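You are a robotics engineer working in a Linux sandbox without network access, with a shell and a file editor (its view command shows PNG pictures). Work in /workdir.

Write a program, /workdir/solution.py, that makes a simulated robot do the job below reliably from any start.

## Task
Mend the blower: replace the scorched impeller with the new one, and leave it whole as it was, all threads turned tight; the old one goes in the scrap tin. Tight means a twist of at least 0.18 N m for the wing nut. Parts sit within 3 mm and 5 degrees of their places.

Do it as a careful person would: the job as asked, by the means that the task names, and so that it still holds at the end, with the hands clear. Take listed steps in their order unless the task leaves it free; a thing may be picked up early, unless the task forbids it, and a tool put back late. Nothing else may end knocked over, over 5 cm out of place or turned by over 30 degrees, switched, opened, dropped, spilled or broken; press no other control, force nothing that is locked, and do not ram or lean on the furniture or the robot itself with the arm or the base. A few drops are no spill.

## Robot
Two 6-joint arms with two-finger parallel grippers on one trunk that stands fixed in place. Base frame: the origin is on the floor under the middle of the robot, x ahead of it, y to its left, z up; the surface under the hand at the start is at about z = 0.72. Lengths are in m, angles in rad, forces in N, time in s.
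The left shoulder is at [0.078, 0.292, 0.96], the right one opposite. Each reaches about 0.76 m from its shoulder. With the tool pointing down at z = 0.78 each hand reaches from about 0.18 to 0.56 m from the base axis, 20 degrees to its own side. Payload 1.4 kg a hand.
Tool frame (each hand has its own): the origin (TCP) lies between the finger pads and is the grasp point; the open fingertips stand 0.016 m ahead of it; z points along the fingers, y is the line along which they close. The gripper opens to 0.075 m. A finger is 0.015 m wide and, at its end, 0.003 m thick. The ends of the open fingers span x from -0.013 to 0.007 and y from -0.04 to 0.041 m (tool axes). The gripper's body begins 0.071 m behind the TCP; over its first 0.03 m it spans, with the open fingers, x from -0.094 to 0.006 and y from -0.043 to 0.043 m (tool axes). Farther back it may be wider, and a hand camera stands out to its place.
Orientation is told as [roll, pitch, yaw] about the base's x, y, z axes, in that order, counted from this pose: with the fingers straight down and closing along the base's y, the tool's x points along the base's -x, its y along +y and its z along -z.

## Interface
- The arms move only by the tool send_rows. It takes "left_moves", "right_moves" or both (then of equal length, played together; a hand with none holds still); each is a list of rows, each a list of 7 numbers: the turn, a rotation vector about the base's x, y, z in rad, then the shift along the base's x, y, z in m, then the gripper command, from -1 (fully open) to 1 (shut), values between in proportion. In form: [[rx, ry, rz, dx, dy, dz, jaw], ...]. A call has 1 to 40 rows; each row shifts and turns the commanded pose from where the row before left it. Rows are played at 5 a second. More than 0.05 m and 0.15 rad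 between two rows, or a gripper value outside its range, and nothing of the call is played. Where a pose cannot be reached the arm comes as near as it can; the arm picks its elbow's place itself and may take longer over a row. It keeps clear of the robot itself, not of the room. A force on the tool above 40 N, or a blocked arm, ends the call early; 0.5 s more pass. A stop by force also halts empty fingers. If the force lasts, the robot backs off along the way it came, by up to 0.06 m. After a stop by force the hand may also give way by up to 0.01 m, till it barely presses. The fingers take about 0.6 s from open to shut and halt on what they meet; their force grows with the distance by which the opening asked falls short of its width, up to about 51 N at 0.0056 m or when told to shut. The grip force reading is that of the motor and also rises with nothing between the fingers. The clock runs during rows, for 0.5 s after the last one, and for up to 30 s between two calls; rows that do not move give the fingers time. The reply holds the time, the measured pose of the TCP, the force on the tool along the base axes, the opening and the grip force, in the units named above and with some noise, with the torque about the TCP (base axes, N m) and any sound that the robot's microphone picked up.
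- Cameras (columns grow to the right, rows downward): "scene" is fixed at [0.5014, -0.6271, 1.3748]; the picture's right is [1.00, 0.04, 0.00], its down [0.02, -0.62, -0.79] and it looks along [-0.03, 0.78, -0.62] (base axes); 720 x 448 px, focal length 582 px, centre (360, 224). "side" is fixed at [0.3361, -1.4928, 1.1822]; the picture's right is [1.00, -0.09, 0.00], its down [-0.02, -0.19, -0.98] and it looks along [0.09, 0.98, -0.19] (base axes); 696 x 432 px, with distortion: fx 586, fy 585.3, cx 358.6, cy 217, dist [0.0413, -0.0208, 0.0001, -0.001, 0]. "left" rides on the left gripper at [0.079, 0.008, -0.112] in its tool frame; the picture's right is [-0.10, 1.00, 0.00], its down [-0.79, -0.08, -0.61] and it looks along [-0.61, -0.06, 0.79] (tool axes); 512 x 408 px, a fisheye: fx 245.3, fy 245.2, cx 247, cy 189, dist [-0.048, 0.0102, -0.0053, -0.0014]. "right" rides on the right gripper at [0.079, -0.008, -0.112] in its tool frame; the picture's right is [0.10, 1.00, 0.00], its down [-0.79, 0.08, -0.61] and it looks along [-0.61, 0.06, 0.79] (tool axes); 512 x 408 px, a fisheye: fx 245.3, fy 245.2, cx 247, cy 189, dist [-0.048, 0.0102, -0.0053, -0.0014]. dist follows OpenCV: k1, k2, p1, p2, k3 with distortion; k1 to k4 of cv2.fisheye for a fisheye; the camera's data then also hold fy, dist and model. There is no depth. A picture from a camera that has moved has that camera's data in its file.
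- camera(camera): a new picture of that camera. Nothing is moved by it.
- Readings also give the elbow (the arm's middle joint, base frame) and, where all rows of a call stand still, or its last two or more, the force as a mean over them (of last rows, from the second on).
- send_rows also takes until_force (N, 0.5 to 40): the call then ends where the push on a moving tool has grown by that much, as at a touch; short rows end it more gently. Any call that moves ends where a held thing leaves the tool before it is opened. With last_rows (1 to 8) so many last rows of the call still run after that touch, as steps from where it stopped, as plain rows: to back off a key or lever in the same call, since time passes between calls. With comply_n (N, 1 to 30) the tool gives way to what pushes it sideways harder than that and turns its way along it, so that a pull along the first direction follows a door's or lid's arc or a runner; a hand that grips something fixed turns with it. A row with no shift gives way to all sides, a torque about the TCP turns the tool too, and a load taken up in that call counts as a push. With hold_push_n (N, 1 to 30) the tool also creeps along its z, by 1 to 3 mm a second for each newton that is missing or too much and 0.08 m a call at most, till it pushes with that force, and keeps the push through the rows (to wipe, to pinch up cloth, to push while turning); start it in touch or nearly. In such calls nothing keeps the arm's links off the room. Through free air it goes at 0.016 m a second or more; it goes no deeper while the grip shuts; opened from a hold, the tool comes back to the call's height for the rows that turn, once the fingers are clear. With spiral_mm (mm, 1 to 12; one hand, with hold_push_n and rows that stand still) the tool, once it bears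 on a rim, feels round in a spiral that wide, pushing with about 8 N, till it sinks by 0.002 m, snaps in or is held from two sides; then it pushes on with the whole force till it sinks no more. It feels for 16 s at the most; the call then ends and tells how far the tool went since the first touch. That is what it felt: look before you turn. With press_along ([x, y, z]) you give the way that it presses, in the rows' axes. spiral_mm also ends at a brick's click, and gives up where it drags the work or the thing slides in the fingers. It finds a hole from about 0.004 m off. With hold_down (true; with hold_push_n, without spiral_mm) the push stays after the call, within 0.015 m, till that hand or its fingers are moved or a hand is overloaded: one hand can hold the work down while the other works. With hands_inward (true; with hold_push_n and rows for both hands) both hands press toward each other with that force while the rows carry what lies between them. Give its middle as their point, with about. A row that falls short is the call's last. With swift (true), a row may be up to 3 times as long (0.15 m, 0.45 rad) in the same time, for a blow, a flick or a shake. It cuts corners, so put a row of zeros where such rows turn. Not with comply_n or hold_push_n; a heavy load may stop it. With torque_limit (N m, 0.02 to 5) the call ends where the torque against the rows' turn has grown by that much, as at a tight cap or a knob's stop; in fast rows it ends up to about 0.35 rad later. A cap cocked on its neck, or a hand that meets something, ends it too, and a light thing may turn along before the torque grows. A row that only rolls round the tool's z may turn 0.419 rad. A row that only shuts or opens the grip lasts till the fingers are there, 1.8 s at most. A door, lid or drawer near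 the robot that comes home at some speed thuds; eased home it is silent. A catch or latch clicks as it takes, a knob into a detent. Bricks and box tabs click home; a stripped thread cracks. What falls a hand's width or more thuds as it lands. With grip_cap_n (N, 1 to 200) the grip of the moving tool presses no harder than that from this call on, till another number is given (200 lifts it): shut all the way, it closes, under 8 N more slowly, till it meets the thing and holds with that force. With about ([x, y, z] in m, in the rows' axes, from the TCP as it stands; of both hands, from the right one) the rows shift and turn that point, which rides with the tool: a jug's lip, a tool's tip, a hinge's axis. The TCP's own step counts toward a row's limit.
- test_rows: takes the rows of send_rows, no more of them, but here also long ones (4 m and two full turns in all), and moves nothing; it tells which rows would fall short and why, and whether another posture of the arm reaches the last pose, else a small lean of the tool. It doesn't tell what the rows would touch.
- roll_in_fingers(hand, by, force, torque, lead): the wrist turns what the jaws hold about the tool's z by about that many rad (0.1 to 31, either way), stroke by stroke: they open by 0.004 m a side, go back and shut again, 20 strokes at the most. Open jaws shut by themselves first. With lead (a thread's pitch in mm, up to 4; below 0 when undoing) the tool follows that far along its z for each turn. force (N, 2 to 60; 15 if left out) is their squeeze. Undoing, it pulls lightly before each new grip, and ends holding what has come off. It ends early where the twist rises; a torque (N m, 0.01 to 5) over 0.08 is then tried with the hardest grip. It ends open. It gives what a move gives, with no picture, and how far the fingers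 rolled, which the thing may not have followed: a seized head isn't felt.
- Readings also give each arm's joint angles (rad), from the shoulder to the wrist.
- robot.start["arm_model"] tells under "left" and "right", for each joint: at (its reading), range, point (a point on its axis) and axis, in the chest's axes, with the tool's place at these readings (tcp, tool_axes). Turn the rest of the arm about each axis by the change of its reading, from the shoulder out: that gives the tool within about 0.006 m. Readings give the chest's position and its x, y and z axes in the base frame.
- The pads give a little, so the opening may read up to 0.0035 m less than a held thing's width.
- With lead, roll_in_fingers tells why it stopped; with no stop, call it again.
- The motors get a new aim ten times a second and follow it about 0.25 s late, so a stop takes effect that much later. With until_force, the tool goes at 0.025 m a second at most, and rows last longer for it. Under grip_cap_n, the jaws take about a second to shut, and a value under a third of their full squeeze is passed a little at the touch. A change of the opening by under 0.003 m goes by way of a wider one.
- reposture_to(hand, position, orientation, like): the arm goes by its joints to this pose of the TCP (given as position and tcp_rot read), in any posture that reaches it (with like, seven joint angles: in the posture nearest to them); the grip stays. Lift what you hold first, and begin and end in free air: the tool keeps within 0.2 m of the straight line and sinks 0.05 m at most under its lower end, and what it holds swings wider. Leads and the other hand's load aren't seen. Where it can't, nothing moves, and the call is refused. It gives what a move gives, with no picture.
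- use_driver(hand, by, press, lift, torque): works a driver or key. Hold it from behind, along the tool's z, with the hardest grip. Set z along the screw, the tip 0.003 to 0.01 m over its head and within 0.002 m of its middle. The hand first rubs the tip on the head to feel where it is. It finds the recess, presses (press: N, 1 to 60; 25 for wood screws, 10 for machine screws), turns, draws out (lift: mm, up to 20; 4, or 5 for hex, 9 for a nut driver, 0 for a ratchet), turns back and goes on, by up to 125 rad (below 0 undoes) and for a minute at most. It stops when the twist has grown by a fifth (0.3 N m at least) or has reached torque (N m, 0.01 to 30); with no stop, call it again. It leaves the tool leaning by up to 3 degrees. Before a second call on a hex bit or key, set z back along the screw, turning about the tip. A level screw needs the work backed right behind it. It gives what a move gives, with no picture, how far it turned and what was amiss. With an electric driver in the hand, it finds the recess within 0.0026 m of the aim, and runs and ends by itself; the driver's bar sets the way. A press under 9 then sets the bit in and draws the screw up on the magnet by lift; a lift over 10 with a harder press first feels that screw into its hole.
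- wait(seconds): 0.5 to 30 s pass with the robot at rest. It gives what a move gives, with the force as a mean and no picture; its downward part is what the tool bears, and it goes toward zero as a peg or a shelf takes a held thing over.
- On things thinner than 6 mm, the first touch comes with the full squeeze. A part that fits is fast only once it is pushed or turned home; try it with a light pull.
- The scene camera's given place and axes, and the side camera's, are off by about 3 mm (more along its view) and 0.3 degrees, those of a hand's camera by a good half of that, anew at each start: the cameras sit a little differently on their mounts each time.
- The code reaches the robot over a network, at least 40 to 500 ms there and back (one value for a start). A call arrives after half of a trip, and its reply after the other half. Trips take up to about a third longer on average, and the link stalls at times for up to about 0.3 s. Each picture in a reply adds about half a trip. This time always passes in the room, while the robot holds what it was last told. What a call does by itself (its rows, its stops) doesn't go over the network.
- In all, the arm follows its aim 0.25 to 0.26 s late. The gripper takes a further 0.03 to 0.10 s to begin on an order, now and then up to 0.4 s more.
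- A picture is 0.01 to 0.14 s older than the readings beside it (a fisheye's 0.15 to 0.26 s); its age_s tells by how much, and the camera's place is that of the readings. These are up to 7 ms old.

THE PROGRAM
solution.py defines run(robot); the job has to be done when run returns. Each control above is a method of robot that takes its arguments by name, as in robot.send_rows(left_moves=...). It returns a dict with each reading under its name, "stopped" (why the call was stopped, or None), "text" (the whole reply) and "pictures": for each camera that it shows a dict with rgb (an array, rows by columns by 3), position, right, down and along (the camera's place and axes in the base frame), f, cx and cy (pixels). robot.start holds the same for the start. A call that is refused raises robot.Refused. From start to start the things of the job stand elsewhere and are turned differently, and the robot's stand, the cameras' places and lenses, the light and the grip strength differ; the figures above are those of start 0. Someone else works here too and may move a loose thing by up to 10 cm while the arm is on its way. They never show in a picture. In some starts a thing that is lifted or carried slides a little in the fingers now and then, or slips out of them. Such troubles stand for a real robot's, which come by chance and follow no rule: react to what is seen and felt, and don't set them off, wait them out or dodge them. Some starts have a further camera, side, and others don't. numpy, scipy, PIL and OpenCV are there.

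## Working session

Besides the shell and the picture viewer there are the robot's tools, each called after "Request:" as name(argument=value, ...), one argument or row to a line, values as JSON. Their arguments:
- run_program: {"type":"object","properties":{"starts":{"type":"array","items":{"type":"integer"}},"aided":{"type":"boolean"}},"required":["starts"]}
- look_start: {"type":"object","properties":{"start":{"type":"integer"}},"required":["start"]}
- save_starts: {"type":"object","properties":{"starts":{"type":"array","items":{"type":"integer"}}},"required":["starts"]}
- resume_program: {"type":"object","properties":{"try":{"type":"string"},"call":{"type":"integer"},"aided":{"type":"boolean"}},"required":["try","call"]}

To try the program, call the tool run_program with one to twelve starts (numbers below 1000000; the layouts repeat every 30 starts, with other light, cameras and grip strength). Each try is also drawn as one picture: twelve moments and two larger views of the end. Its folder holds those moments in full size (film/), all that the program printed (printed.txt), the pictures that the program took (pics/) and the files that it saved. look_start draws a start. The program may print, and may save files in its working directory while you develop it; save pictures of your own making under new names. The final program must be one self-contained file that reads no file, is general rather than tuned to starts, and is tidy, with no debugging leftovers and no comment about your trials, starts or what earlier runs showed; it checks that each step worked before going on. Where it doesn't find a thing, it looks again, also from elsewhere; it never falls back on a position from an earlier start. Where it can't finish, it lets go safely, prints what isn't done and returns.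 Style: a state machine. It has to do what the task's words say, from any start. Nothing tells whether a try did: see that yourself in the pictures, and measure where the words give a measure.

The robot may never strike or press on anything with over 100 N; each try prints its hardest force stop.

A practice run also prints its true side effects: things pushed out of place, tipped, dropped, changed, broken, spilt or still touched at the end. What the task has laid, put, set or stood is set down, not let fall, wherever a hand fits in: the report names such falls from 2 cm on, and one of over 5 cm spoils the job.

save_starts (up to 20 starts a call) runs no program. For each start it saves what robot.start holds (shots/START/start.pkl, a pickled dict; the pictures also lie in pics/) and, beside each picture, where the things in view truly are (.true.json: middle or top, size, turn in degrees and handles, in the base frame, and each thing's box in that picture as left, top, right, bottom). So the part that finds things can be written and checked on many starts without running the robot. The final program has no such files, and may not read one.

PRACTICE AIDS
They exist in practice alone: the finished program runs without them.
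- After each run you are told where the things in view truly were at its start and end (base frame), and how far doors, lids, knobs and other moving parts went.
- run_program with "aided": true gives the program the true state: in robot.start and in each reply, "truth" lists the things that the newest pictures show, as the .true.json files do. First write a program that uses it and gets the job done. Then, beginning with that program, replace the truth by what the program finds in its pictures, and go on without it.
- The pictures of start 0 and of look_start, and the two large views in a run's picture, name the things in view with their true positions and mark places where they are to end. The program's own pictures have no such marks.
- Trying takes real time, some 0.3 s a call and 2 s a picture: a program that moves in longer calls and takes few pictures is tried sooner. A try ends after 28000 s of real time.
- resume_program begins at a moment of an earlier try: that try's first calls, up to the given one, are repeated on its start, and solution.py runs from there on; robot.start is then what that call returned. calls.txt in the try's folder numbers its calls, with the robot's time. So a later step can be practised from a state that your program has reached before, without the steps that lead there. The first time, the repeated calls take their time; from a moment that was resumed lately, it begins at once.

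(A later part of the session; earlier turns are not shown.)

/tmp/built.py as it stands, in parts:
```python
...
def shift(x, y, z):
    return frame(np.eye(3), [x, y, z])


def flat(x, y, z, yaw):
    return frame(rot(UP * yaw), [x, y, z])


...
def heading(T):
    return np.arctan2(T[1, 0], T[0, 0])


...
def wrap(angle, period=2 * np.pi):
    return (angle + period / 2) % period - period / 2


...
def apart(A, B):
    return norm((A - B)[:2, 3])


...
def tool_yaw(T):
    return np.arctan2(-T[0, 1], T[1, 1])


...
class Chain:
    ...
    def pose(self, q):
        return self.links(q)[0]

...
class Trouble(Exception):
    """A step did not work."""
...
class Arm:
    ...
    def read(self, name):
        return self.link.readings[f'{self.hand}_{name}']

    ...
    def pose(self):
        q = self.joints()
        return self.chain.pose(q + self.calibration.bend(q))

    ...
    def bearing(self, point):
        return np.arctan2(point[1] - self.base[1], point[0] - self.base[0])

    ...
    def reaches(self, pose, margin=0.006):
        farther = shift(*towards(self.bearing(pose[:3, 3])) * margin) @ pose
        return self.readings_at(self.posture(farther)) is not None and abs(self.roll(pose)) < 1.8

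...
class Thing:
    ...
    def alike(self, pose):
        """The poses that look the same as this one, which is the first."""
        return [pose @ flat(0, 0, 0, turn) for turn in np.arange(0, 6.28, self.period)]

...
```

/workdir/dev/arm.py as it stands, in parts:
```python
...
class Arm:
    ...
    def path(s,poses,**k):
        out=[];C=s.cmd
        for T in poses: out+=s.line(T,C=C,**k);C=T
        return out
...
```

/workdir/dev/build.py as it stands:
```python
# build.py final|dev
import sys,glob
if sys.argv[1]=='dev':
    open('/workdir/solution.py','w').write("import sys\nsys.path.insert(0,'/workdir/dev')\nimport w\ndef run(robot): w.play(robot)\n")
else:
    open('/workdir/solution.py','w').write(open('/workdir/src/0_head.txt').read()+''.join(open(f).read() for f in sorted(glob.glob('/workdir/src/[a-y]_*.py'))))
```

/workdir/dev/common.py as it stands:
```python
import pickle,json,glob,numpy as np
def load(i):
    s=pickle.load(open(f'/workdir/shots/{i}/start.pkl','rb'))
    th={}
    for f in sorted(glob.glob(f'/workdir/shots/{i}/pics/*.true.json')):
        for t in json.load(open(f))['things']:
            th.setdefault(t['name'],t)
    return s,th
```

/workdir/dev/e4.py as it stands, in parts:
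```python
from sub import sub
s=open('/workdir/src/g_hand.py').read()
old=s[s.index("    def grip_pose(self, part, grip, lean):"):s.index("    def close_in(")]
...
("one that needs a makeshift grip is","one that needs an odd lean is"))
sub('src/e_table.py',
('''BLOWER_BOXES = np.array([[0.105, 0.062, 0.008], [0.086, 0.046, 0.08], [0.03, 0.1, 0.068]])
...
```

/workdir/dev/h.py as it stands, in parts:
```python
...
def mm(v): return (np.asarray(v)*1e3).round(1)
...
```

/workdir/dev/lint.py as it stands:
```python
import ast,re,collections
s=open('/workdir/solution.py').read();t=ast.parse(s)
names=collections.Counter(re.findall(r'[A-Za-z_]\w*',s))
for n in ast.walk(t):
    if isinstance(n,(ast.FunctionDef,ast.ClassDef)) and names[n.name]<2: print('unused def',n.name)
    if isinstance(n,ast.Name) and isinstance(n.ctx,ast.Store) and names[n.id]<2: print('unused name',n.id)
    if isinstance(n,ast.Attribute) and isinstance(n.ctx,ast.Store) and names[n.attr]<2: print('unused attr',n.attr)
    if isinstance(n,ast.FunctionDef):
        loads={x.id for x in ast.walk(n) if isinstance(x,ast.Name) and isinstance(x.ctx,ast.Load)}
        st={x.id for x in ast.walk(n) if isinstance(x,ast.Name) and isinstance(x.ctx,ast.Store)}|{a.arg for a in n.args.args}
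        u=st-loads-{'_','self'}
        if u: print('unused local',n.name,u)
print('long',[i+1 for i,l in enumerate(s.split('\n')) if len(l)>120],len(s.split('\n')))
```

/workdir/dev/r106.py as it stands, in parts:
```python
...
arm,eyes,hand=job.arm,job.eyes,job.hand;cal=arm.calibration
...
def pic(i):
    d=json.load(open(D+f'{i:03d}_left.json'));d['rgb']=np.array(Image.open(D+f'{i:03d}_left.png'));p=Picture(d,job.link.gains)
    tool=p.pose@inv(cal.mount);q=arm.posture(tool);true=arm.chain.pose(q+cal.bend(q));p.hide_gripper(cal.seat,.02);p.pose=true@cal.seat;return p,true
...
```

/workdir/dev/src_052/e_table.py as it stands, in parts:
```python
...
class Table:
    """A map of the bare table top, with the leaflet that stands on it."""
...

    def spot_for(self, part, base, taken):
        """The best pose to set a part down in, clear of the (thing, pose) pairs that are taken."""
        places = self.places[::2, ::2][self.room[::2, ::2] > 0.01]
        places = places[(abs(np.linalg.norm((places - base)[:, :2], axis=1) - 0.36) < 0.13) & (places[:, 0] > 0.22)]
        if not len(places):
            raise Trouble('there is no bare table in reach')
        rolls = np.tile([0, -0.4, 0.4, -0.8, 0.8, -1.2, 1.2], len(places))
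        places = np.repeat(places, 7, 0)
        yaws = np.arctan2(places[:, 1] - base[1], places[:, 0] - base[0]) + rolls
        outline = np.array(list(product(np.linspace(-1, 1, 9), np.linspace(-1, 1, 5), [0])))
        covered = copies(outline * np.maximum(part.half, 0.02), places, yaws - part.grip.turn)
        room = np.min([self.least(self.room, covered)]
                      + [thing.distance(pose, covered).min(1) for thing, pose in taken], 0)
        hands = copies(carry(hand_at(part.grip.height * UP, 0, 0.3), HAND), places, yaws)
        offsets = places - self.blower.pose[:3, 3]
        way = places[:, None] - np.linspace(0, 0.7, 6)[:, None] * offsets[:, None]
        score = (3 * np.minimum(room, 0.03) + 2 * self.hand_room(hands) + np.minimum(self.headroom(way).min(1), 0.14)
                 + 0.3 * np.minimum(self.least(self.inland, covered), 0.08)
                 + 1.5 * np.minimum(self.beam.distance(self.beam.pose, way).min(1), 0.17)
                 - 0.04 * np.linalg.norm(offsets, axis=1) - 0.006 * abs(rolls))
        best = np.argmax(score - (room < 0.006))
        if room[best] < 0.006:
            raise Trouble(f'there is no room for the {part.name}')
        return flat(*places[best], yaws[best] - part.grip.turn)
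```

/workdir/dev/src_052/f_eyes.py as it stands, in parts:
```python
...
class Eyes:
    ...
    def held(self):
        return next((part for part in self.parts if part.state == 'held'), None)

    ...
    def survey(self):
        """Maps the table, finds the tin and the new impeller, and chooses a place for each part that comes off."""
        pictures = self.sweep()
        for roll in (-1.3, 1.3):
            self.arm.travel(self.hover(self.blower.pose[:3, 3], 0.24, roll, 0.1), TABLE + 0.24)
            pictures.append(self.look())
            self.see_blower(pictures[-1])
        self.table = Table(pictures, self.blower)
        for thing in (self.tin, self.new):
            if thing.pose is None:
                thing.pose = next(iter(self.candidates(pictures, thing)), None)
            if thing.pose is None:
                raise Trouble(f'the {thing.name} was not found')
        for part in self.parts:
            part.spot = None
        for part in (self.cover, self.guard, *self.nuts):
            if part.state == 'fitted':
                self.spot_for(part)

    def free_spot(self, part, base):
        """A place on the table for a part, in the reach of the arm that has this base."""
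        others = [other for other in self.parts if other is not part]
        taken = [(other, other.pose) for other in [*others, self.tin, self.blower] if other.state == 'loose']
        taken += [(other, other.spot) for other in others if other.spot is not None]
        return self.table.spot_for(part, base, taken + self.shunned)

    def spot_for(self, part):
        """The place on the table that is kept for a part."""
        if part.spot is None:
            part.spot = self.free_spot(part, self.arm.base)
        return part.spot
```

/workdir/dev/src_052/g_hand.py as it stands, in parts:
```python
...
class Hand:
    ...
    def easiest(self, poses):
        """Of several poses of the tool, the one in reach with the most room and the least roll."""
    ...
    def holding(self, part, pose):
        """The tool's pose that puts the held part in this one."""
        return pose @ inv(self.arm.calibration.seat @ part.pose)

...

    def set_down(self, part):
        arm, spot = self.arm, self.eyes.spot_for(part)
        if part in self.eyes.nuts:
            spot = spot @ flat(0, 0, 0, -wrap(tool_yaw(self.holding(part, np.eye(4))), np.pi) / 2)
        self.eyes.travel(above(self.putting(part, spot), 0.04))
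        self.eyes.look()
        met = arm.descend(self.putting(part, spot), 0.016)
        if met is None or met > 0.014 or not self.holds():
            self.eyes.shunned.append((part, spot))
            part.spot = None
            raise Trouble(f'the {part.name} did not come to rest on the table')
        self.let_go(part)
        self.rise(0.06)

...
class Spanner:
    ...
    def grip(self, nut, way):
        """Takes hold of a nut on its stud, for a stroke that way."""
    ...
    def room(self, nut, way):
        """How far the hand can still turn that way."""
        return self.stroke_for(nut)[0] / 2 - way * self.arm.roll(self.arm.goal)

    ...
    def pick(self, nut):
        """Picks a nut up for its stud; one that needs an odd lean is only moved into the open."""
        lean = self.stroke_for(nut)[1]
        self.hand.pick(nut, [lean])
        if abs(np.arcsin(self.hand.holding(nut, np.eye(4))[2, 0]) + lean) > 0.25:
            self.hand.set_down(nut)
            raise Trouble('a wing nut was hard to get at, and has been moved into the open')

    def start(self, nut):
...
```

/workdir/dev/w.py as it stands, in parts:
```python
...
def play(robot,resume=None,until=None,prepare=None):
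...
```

```bash
cd /workdir; python - <<'E'
import re
def sub(f,a,b):
    s=open(f).read();assert s.count(a)==1,(f,a);open(f,'w').write(s.replace(a,b))
sub('src/e_table.py','''    def spot_for(self, part, base, taken):
        """The best pose to set a part down in, clear of the (thing, pose) pairs that are taken."""''','''    def spots_for(self, part, base, taken):
        """Poses to set a part down in, the best first, clear of the (thing, pose) pairs that are taken."""''')
sub('src/e_table.py','''        best = np.argmax(score - (room < 0.006))
        if room[best] < 0.006:
            raise Trouble(f'there is no room for the {part.name}')
        return flat(*places[best], yaws[best] - part.grip.turn)
''','''        order = np.argsort(-score)
        return [flat(*places[i], yaws[i] - part.grip.turn) for i in order[room[order] >= 0.006][:400]]
''')
sub('src/f_eyes.py','''    def free_spot(self, part, base):
        """A place on the table for a part, in the reach of the arm that has this base."""''','''    def free_spot(self, part, base, suits=None):
        """The best place on the table that suits a part, near the arm that has this base."""''')
sub('src/f_eyes.py','''        return self.table.spot_for(part, base, taken + self.shunned)

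    def spot_for(self, part):
        """The place on the table that is kept for a part."""
        if part.spot is None:
            part.spot = self.free_spot(part, self.arm.base)
        return part.spot
''','''        for spot in self.table.spots_for(part, base, taken + self.shunned):
            if suits is None or suits(spot):
                return spot
        raise Trouble(f'there is no room for the {part.name}')
''')
sub('src/f_eyes.py','''                self.spot_for(part)
''','''                part.spot = self.free_spot(part, self.arm.base)
''')
sub('src/g_hand.py','''    def set_down(self, part):
        arm, spot = self.arm, self.eyes.spot_for(part)
        if part in self.eyes.nuts:
            spot = spot @ flat(0, 0, 0, -wrap(tool_yaw(self.holding(part, np.eye(4))), np.pi) / 2)
        self.eyes.travel''','''    def spot_for(self, part):
        """The pose to set the held part down in: at the place kept for it, if the present grip reaches that."""
        askew = wrap(tool_yaw(self.holding(part, np.eye(4))), np.pi) if part in self.eyes.nuts else 0
        halfway = flat(0, 0, 0, -askew / 2)

        def suits(spot):
            return self.easiest([self.holding(part, alike) for alike in part.alike(spot @ halfway)]) is not None

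        if part.spot is None or not suits(part.spot):
            part.spot = self.eyes.free_spot(part, self.arm.base, suits)
        return part.spot @ halfway

    def set_down(self, part):
        arm, spot = self.arm, self.spot_for(part)
        self.eyes.travel''')
E
grep -n "spot_for\|free_spot" src/*.py dev/w.py dev/mock.py
cd dev; cat > r106b.py <<'E'
from r106 import *
eyes.table=Table([pic(i)[0] for i in (45,47,50,52,55,57,60,63)],eyes.blower)
for p in eyes.parts: p.spot=None
for p in (eyes.cover,eyes.guard,*eyes.nuts): p.spot=eyes.free_spot(p,arm.base)
nut=eyes.held();p0=nut.pose.copy()
for a in (0,np.pi/2-.05,np.pi/2+.05):
    nut.pose=p0@flat(0,0,0,a);y=wrap(tool_yaw(hand.holding(nut,np.eye(4))),np.pi);bad=[];n=[0]
    def suits(spot):
        gs=[hand.holding(nut,al) for al in nut.alike(spot@flat(0,0,0,-y/2))]
        if hand.easiest(gs) is None: bad.append((n[0],tuple(mm(spot[:2,3]).astype(int).tolist()),round(apart(spot,shift(*arm.base)),3),round(wrap(heading(spot)-arm.bearing(spot[:3,3])),1),[arm.reaches(g) for g in gs]))
        n[0]+=1;return False
    t=time.time()
    try: eyes.free_spot(nut,arm.base,suits)
    except Trouble: pass
    print(round(np.degrees(y)),len(bad),n,round(time.time()-t,1),bad[:8])
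E
python r106b.py
```

```text
src/f_eyes.py:301:                part.spot = self.free_spot(part, self.arm.base)
src/f_eyes.py:303:    def free_spot(self, part, base, suits=None):
src/g_hand.py:173:    def spot_for(self, part):
src/g_hand.py:182:            part.spot = self.eyes.free_spot(part, self.arm.base, suits)
src/g_hand.py:186:        arm, spot = self.arm, self.spot_for(part)
src/g_hand.py:340:        arm, spot = self.arm, self.eyes.free_spot(guard, self.arm.base + [0.04, 0, 0])[:3, 3]
0 13 [400] 1.6 [(19, (320, 150), 0.3, np.float64(0.0), [np.True_, False]), (51, (320, 410), 0.282, np.float64(0.0), [np.True_, False]), (69, (320, 140), 0.305, np.float64(0.0), [np.True_, False]), (70, (320, 160), 0.295, np.float64(0.0), [np.True_, False]), (126, (310, 150), 0.291, np.float64(1.2), [np.True_, False]), (132, (310, 160), 0.286, np.float64(1.2), [np.True_, False]), (161, (300, 410), 0.264, np.float64(0.4), [np.True_, False]), (189, (320, 420), 0.286, np.float64(0.0), [np.True_, False])]
-87 25 [400] 1.6 [(51, (320, 410), 0.282, np.float64(0.0), [np.True_, False]), (82, (310, 410), 0.273, np.float64(0.4), [np.True_, False]), (119, (320, 410), 0.282, np.float64(0.4), [np.True_, False]), (126, (310, 150), 0.291, np.float64(1.2), [np.True_, False]), (132, (310, 160), 0.286, np.float64(1.2), [np.True_, False]), (161, (300, 410), 0.264, np.float64(0.4), [np.True_, False]), (166, (300, 420), 0.268, np.float64(0.4), [np.True_, False]), (168, (300, 160), 0.278, np.float64(-1.2), [False, np.True_])]
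87 28 [400] 1.6 [(19, (320, 150), 0.3, np.float64(0.0), [False, np.True_]), (30, (310, 150), 0.291, np.float64(-0.4), [False, np.True_]), (69, (320, 140), 0.305, np.float64(0.0), [False, np.True_]), (70, (320, 160), 0.295, np.float64(0.0), [False, np.True_]), (74, (320, 150), 0.3, np.float64(-0.4), [False, np.True_]), (85, (300, 160), 0.278, np.float64(-0.4), [False, np.True_]), (98, (300, 150), 0.283, np.float64(-0.4), [False, np.True_]), (105, (320, 160), 0.295, np.float64(-0.4), [False, np.True_])]
```

```bash
cd /workdir/dev; (time timeout 550 bash -c 'seq 0 29 | xargs -P $(nproc) -n 4 python mock.py' | sort -n > /tmp/mock_a.txt) 2>&1 | grep real; nproc; cat /tmp/mock_a.txt | cut -c1-220
```

```text
real	1m47.962s
2
0 3305 0.21 [(51, 'take', 3), (40, 'deli', 8), (41, 'take', 5), (101, 'deli', 4)] [(32, 49), (43, 32), (35, -6), (27, 63)] 
1 3286 0.23 [(69, 'take', 1), (40, 'deli', 7), (44, 'take', 5), (79, 'deli', 8)] [(33, 43), (30, 58), (44, 24), (52, 17)] 
2 3046 0.18 [(64, 'take', 1), (53, 'deli', 4), (32, 'cali', 10), (82, 'deli', 7)] [(32, 53), (31, 69), (38, 30), (44, 25)] 
3 3359 0.19 [(61, 'take', 1), (70, 'deli', 7), (47, 'take', 3), (123, 'deli', 3)] [(29, 64), (33, 24), (41, 2), (46, 39)] 
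4 3286 0.18 [(65, 'take', 4), (38, 'deli', 7), (47, 'take', 5), (134, 'deli', 8)] [(45, 47), (31, 53), (49, 33), (39, 2)] 
5 3330 0.24 [(63, 'take', 5), (58, 'deli', 3), (48, 'take', 4), (66, 'deli', 3)] [(33, 26), (28, 57), (41, 5), (42, 37)] 
6 3007 0.35 [(150, 'deli', 6), (117, 'deli', 6), (73, 'take', 1), (183, 'deli', 1)] [(45, 37), (38, -7), (38, 22), (36, 16)] 
7 3111 0.22 [(50, 'take', 5), (10, 'deli', 8), (37, 'take', 10), (59, 'deli', 4)] [(32, 48), (42, 25), (50, 19), (33, 24)] 
8 3073 0.2 [(51, 'take', 1), (16, 'deli', 7), (23, 'cali', 10), (78, 'deli', 5)] [(53, 17), (40, 28), (34, 24), (32, 55)] 
9 3330 0.2 [(70, 'take', 1), (58, 'deli', 3), (37, 'take', 5), (127, 'deli', 5)] [(41, 47), (39, 63), (39, 1), (45, 33)] 
10 3166 0.2 [(44, 'take', 3), (14, 'deli', 7), (34, 'take', 10), (79, 'deli', 5)] [(42, 28), (32, 47), (51, 19), (31, 61)] 
11 3513 0.49 [(128, 'take', 5), (93, 'deli', 6), (82, 'take', 1), (150, 'deli', 4)] [(38, 19), (41, 40), (42, -3), (35, 0)] 
12 3139 0.17 [(58, 'take', 1), (16, 'deli', 7), (34, 'take', 10), (30, 'deli', 3)] [(43, 31), (29, 67), (52, 20), (32, 45)] 
13 3339 0.24 [(57, 'deli', 6), (14, 'deli', 8), (44, 'take', 5), (119, 'deli', 4)] [(36, 47), (42, 22), (51, 14), (38, 29)] 
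14 3130 0.26 [(72, 'take', 4), (35, 'deli', 7), (38, 'take', 5), (34, 'deli', 5)] [(33, 45), (29, 60), (39, 29), (38, -6)] 
15 3140 0.23 [(50, 'take', 3), (53, 'deli', 8), (43, 'take', 10), (134, 'deli', 7)] [(38, 50), (42, 27), (32, 63), (50, 19)] 
16 3391 0.26 [(48, 'deli', 6), (57, 'deli', 6), (72, 'take', 5), (108, 'deli', 4)] [(34, 52), (35, 67), (45, 20), (42, 41)] 
17 3343 0.26 [(48, 'take', 3), (22, 'deli', 8), (68, 'take', 10), (143, 'deli', 7)] [(38, 46), (47, 23), (32, 59), (38, 63)] 
18 3481 0.26 [(68, 'take', 8), (11, 'deli', 8), (51, 'take', 10), (107, 'deli', 10)] [(51, 14), (42, 24), (30, 66), (31, 56)] 
19 3392 0.4 [(58, 'deli', 6), (46, 'deli', 7), (41, 'deli', 9), (79, 'deli', 4)] [(31, 51), (32, 69), (33, 19), (40, -2)] 
20 3071 0.18 [(77, 'deli', 9), (48, 'deli', 3), (51, 'take', 5), (116, 'deli', 5)] [(35, 51), (40, 62), (39, 33), (33, -6)] 
21 3163 0.48 [(19, 'take', 3), (4, 'deli', 7), (38, 'take', 10), (92, 'deli', 3)] [(42, 22), (33, 42), (50, 15), (31, 56)] 
22 3148 0.23 [(44, 'take', 1), (43, 'deli', 4), (55, 'take', 10), (50, 'deli', 4)] [(30, 58), (30, 72), (39, -6), (42, 31)] 
23 3094 0.2 [(27, 'take', 3), (0, 'deli', 3), (43, 'take', 5), (80, 'deli', 4)] [(37, 50), (43, 60), (35, -9), (38, 25)] 
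24 3531 0.44 [(179, 'deli', 5), (162, 'deli', 4), (100, 'take', 4), (175, 'deli', 4)] [(38, 30), (41, 52), (41, -2), (37, -7)] 
25 3117 0.21 [(35, 'take', 3), (9, 'deli', 7), (52, 'take', 10), (91, 'deli', 3)] [(44, 24), (33, 41), (53, 18), (35, -9)] 
26 3080 0.23 [(67, 'take', 4), (13, 'deli', 8), (37, 'take', 5), (47, 'deli', 4)] [(31, 53), (41, 26), (35, -9), (28, 20)] 
27 3322 0.31 [(73, 'deli', 6), (39, 'deli', 8), (35, 'take', 5), (93, 'deli', 5)] [(35, 43), (42, 20), (38, 28), (31, 57)] 
28 3104 0.19 [(31, 'deli', 4), (16, 'deli', 7), (35, 'take', 1), (65, 'deli', 7)] [(38, 57), (36, 27), (35, -9), (28, 47)] 
29 3131 0.17 [(69, 'take', 1), (59, 'deli', 4), (43, 'take', 5), (85, 'deli', 3)] [(34, 57), (33, 27), (46, 24), (53, 20)] 
```

```bash
cd /workdir; python - <<'E'
def sub(f,a,b):
    s=open(f).read();assert s.count(a)==1,(f,a);open(f,'w').write(s.replace(a,b))
sub('src/g_hand.py','''            self.eyes.shunned.append((part, spot))
            part.spot = None
''','''            self.eyes.shun_spot(part)
''')
sub('src/g_hand.py','''> 0.25:
            self.hand.set_down(nut)
''','''> 0.25:
            self.eyes.shun_spot(nut)
            self.hand.set_down(nut)
''')
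s=open('src/f_eyes.py').read()
s+='''
    def shun_spot(self, part):
        """Gives up the place that was kept for a part, for good."""
        if part.spot is not None:
            self.shunned.append((part, part.spot))
        part.spot = None
'''
open('src/f_eyes.py','w').write(s)
E
tail -28 src/f_eyes.py; sed -n 200,255p src/g_hand.py
cat > solution.py <<'E'
import sys
sys.path.insert(0,'/workdir/dev')
import w,h
def prep(job):
    e=job.eyes;n=e.held();n.spot=h.flat(.32,.15,h.TABLE,job.arm.bearing([.32,.15]))
def run(robot): w.play(robot, resume='/workdir/runs/053_start106/ck/248.pkl', prepare=prep, until=lambda j: j.failures>0 or len(j.steps)<10)
E
```

```text
            self.see_blower(pictures[-1])
        self.table = Table(pictures, self.blower)
        for thing in (self.tin, self.new):
            if thing.pose is None:
                thing.pose = next(iter(self.candidates(pictures, thing)), None)
            if thing.pose is None:
                raise Trouble(f'the {thing.name} was not found')
        for part in self.parts:
            part.spot = None
        for part in (self.cover, self.guard, *self.nuts):
            if part.state == 'fitted':
                part.spot = self.free_spot(part, self.arm.base)

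    def free_spot(self, part, base, suits=None):
        """The best place on the table that suits a part, near the arm that has this base."""
        others = [other for other in self.parts if other is not part]
        taken = [(other, other.pose) for other in [*others, self.tin, self.blower] if other.state == 'loose']
        taken += [(other, other.spot) for other in others if other.spot is not None]
        for spot in self.table.spots_for(part, base, taken + self.shunned):
            if suits is None or suits(spot):
                return spot
        raise Trouble(f'there is no room for the {part.name}')

    def shun_spot(self, part):
        """Gives up the place that was kept for a part, for good."""
        if part.spot is not None:
            self.shunned.append((part, part.spot))
        part.spot = None
        self.let_go(part)

    def over_tin(self, part):
        """The tool's pose that rests the held part in the tin, tilted as little as the arm's reach allows."""
        middle = self.eyes.tin.pose[:3, 3]
        bearing = self.arm.bearing(middle)
        upright = self.holding(part, np.eye(4))
        sideways = flat(0, 0, 0, bearing - np.pi / 2 - tool_yaw(upright))
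        for inset, tilt in product((0.012, 0.024), np.arange(0.2, 0.86, 0.05)):
            pose = frame(rot(-tilt * towards(bearing + np.pi / 2)), middle - inset * tilt / 0.7 * towards(bearing))
            pose = pose @ sideways
            goal = self.holding(part, above(pose, TABLE + 0.004 - carry(pose, part.corners)[:, 2].min()))
            if self.arm.reaches(goal, 0.012) and self.arm.reaches(above(goal, 0.05)):
                return goal
        raise Trouble('the scrap tin is out of reach')

    def scrap(self, part):
        arm = self.arm
        for _ in range(3):
            self.eyes.travel(above(self.over_tin(part), 0.05))
            if self.eyes.find(self.eyes.tin) < 0.015:
                break
        goal = self.over_tin(part)
        arm.go(above(goal, 0.04), step=0.015)
        met = arm.descend(goal, 0.024)
        if met is None or met > 0.018 or not self.holds():
            raise Trouble(f'the {part.name} did not come to rest in the tin')
        self.let_go(part, 0.016)
        part.pose = flat(*part.pose[:2, 3], TABLE + 0.004, 0)
        arm.go(shift(*-0.04 * arm.pose()[:3, 2] + 0.02 * UP) @ arm.pose(), step=0.015)

    def fit(self, part):
        """Lowers a held part into its place on the blower, trying beside it where it does not go in."""
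        arm, eyes = self.arm, self.eyes
        clear = 0.03 if part is eyes.new else 0.019
        self.eyes.travel(above(self.putting(part, eyes.blower.pose @ part.home), clear + 0.025))
        if not eyes.see_blower():
            raise Trouble('the blower is not where it was')
        for x, y in PECKS:
            for step in (0.012, 0.004):
                goal = self.putting(part, eyes.blower.pose @ shift(y, x, 0) @ part.home)
                arm.go(above(goal, clear), step=step)
                if step > 0.01:
                    eyes.see_blower()
            arm.settle(above(goal, clear))
            arm.link.heard = ''
            met = arm.descend(goal)
            if part is eyes.new and met is not None and met < 0.008:
                arm.go(above(goal, met - 0.016), step=0.004, learn=False)
                met = arm.pose()[2, 3] - goal[2, 3] if 'snap' in arm.link.heard else None
            elif part is eyes.new and met is not None and met < 0.022:
                eyes.set_height(part, eyes.blower.pose[2, 3] + SHAFT_TOP)
            if not self.holds():
                raise Trouble(f'the {part.name} slipped')
            if met is not None and met < 0.0045:
                self.let_go(part)
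```

Request:
resume_program(
  try="053_start106",
  call=248,
)

```text
start 106: the program ran to its end; ended at 468 s after 12 calls; force stops 0; side effects: none; picture: runs/054_start106/film.png
truly, at the start (base frame, m): blower body middle [0.426, 0.038, 0.762], turned -41.0 degrees; blue fan cover middle [0.414, 0.024, 0.799], turned -41.0 degrees; finger guard middle [0.414, 0.024, 0.804], turned -41.0 degrees; impeller middle [0.354, 0.346, 0.745], turned 50.0 degrees; wing nut middle [0.359, 0.071, 0.805], turned -41.0 degrees; wing nut middle [0.468, -0.023, 0.805], turned -41.0 degrees; scorched impeller middle [0.414, 0.024, 0.787], turned -41.0 degrees; scrap tin top [0.666, -0.044, 0.724], turned -45.0 degrees; spares board middle [0.337, 0.265, 0.724], turned -33.0 degrees; leaflet middle [0.692, 0.194, 0.853], turned -49.0 degrees; scrap tin middle [0.666, -0.044, 0.737], turned -45.0 degrees
truly, at the end (base frame, m): blower body middle [0.426, 0.038, 0.762], turned -41.0 degrees; blue fan cover middle [0.414, 0.024, 0.799], turned -41.0 degrees; finger guard middle [0.414, 0.024, 0.804], turned -41.0 degrees; impeller middle [0.354, 0.346, 0.745], turned 50.0 degrees; wing nut middle [0.36, 0.071, 0.805], turned -41.0 degrees; wing nut middle [0.462, 0.191, 0.729], turned -15.0 degrees; scorched impeller middle [0.414, 0.024, 0.787], turned -41.0 degrees; scrap tin top [0.666, -0.044, 0.724], turned -45.0 degrees; spares board middle [0.337, 0.265, 0.724], turned -33.0 degrees; leaflet middle [0.692, 0.194, 0.853], turned -49.0 degrees; scrap tin middle [0.666, -0.044, 0.737], turned -45.0 degrees
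```

```bash
cd /workdir; cat runs/054_start106/out.txt | cut -c1-160; cd dev; python build.py final; python lint.py; diff final_052.py ../solution.py; cp ../solution.py final_055.py; rm -rf src_055; cp -r ../src src_055; timeout 300 python mock.py 16 19 26
```

```text
[248 446] DELIVER wing nut on the table 10
[250 450]    held wing nut grip pt [-0.9  0.  16.7] ytilt 0.0 
[256 462]    met 0.4 miss [ 2.4 -0.7  9.4] F [-3.8, 1.7, 8.9]
[259 467] CHECK wing nut on the table 10
[260 467]    find wing nut loose 0.8 
[260 467] STEP_DONE wing nut on the table 10
Done: the wing nut is on the table.
[260 467] TAKE wing nut on the table 9
[260 467] END cpu 1
unused local outline {'eye'}
unused local hides {'eye', 'grow'}
unused attr __doc__
long [] 2179
1133,1134c1133,1134
<     def spot_for(self, part, base, taken):
<         """The best pose to set a part down in, clear of the (thing, pose) pairs that are taken."""
---
>     def spots_for(self, part, base, taken):
>         """Poses to set a part down in, the best first, clear of the (thing, pose) pairs that are taken."""
1153,1156c1153,1154
<         best = np.argmax(score - (room < 0.006))
<         if room[best] < 0.006:
<             raise Trouble(f'there is no room for the {part.name}')
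<         return flat(*places[best], yaws[best] - part.grip.turn)
---
>         order = np.argsort(-score)
>         return [flat(*places[i], yaws[i] - part.grip.turn) for i in order[room[order] >= 0.006][:400]]
1457c1455
<                 self.spot_for(part)
---
>                 part.spot = self.free_spot(part, self.arm.base)
1459,1460c1457,1458
<     def free_spot(self, part, base):
<         """A place on the table for a part, in the reach of the arm that has this base."""
---
>     def free_spot(self, part, base, suits=None):
>         """The best place on the table that suits a part, near the arm that has this base."""
1464,1470c1462,1471
<         return self.table.spot_for(part, base, taken + self.shunned)
< 
<     def spot_for(self, part):
<         """The place on the table that is kept for a part."""
<         if part.spot is None:
<             part.spot = self.free_spot(part, self.arm.base)
<         return part.spot
---
>         for spot in self.table.spots_for(part, base, taken + self.shunned):
>             if suits is None or suits(spot):
>                 return spot
>         raise Trouble(f'there is no room for the {part.name}')
> 
>     def shun_spot(self, part):
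>         """Gives up the place that was kept for a part, for good."""
>         if part.spot is not None:
>             self.shunned.append((part, part.spot))
>         part.spot = None
1642a1644,1655
>     def spot_for(self, part):
>         """The pose to set the held part down in: at the place kept for it, if the present grip reaches that."""
>         askew = wrap(tool_yaw(self.holding(part, np.eye(4))), np.pi) if part in self.eyes.nuts else 0
>         halfway = flat(0, 0, 0, -askew / 2)
> 
>         def suits(spot):
>             return self.easiest([self.holding(part, alike) for alike in part.alike(spot @ halfway)]) is not None
> 
>         if part.spot is None or not suits(part.spot):
>             part.spot = self.eyes.free_spot(part, self.arm.base, suits)
>         return part.spot @ halfway
> 
1644,1646c1657
<         arm, spot = self.arm, self.eyes.spot_for(part)
<         if part in self.eyes.nuts:
<             spot = spot @ flat(0, 0, 0, -wrap(tool_yaw(self.holding(part, np.eye(4))), np.pi) / 2)
---
>         arm, spot = self.arm, self.spot_for(part)
1651,1652c1662
<             self.eyes.shunned.append((part, spot))
<             part.spot = None
---
>             self.eyes.shun_spot(part)
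1934a1945
>             self.eyes.shun_spot(nut)
16 3391 0.26 [(48, 'deli', 6), (57, 'deli', 6), (72, 'take', 5), (108, 'deli', 4)] [(34, 52), (35, 67), (45, 20), (42, 41)] 
19 3392 0.4 [(58, 'deli', 6), (46, 'deli', 7), (41, 'deli', 9), (79, 'deli', 4)] [(31, 51), (32, 69), (33, 19), (40, -2)] 
26 3080 0.23 [(67, 'take', 4), (13, 'deli', 8), (37, 'take', 5), (47, 'deli', 4)] [(31, 53), (41, 26), (35, -9), (28, 20)] 
```

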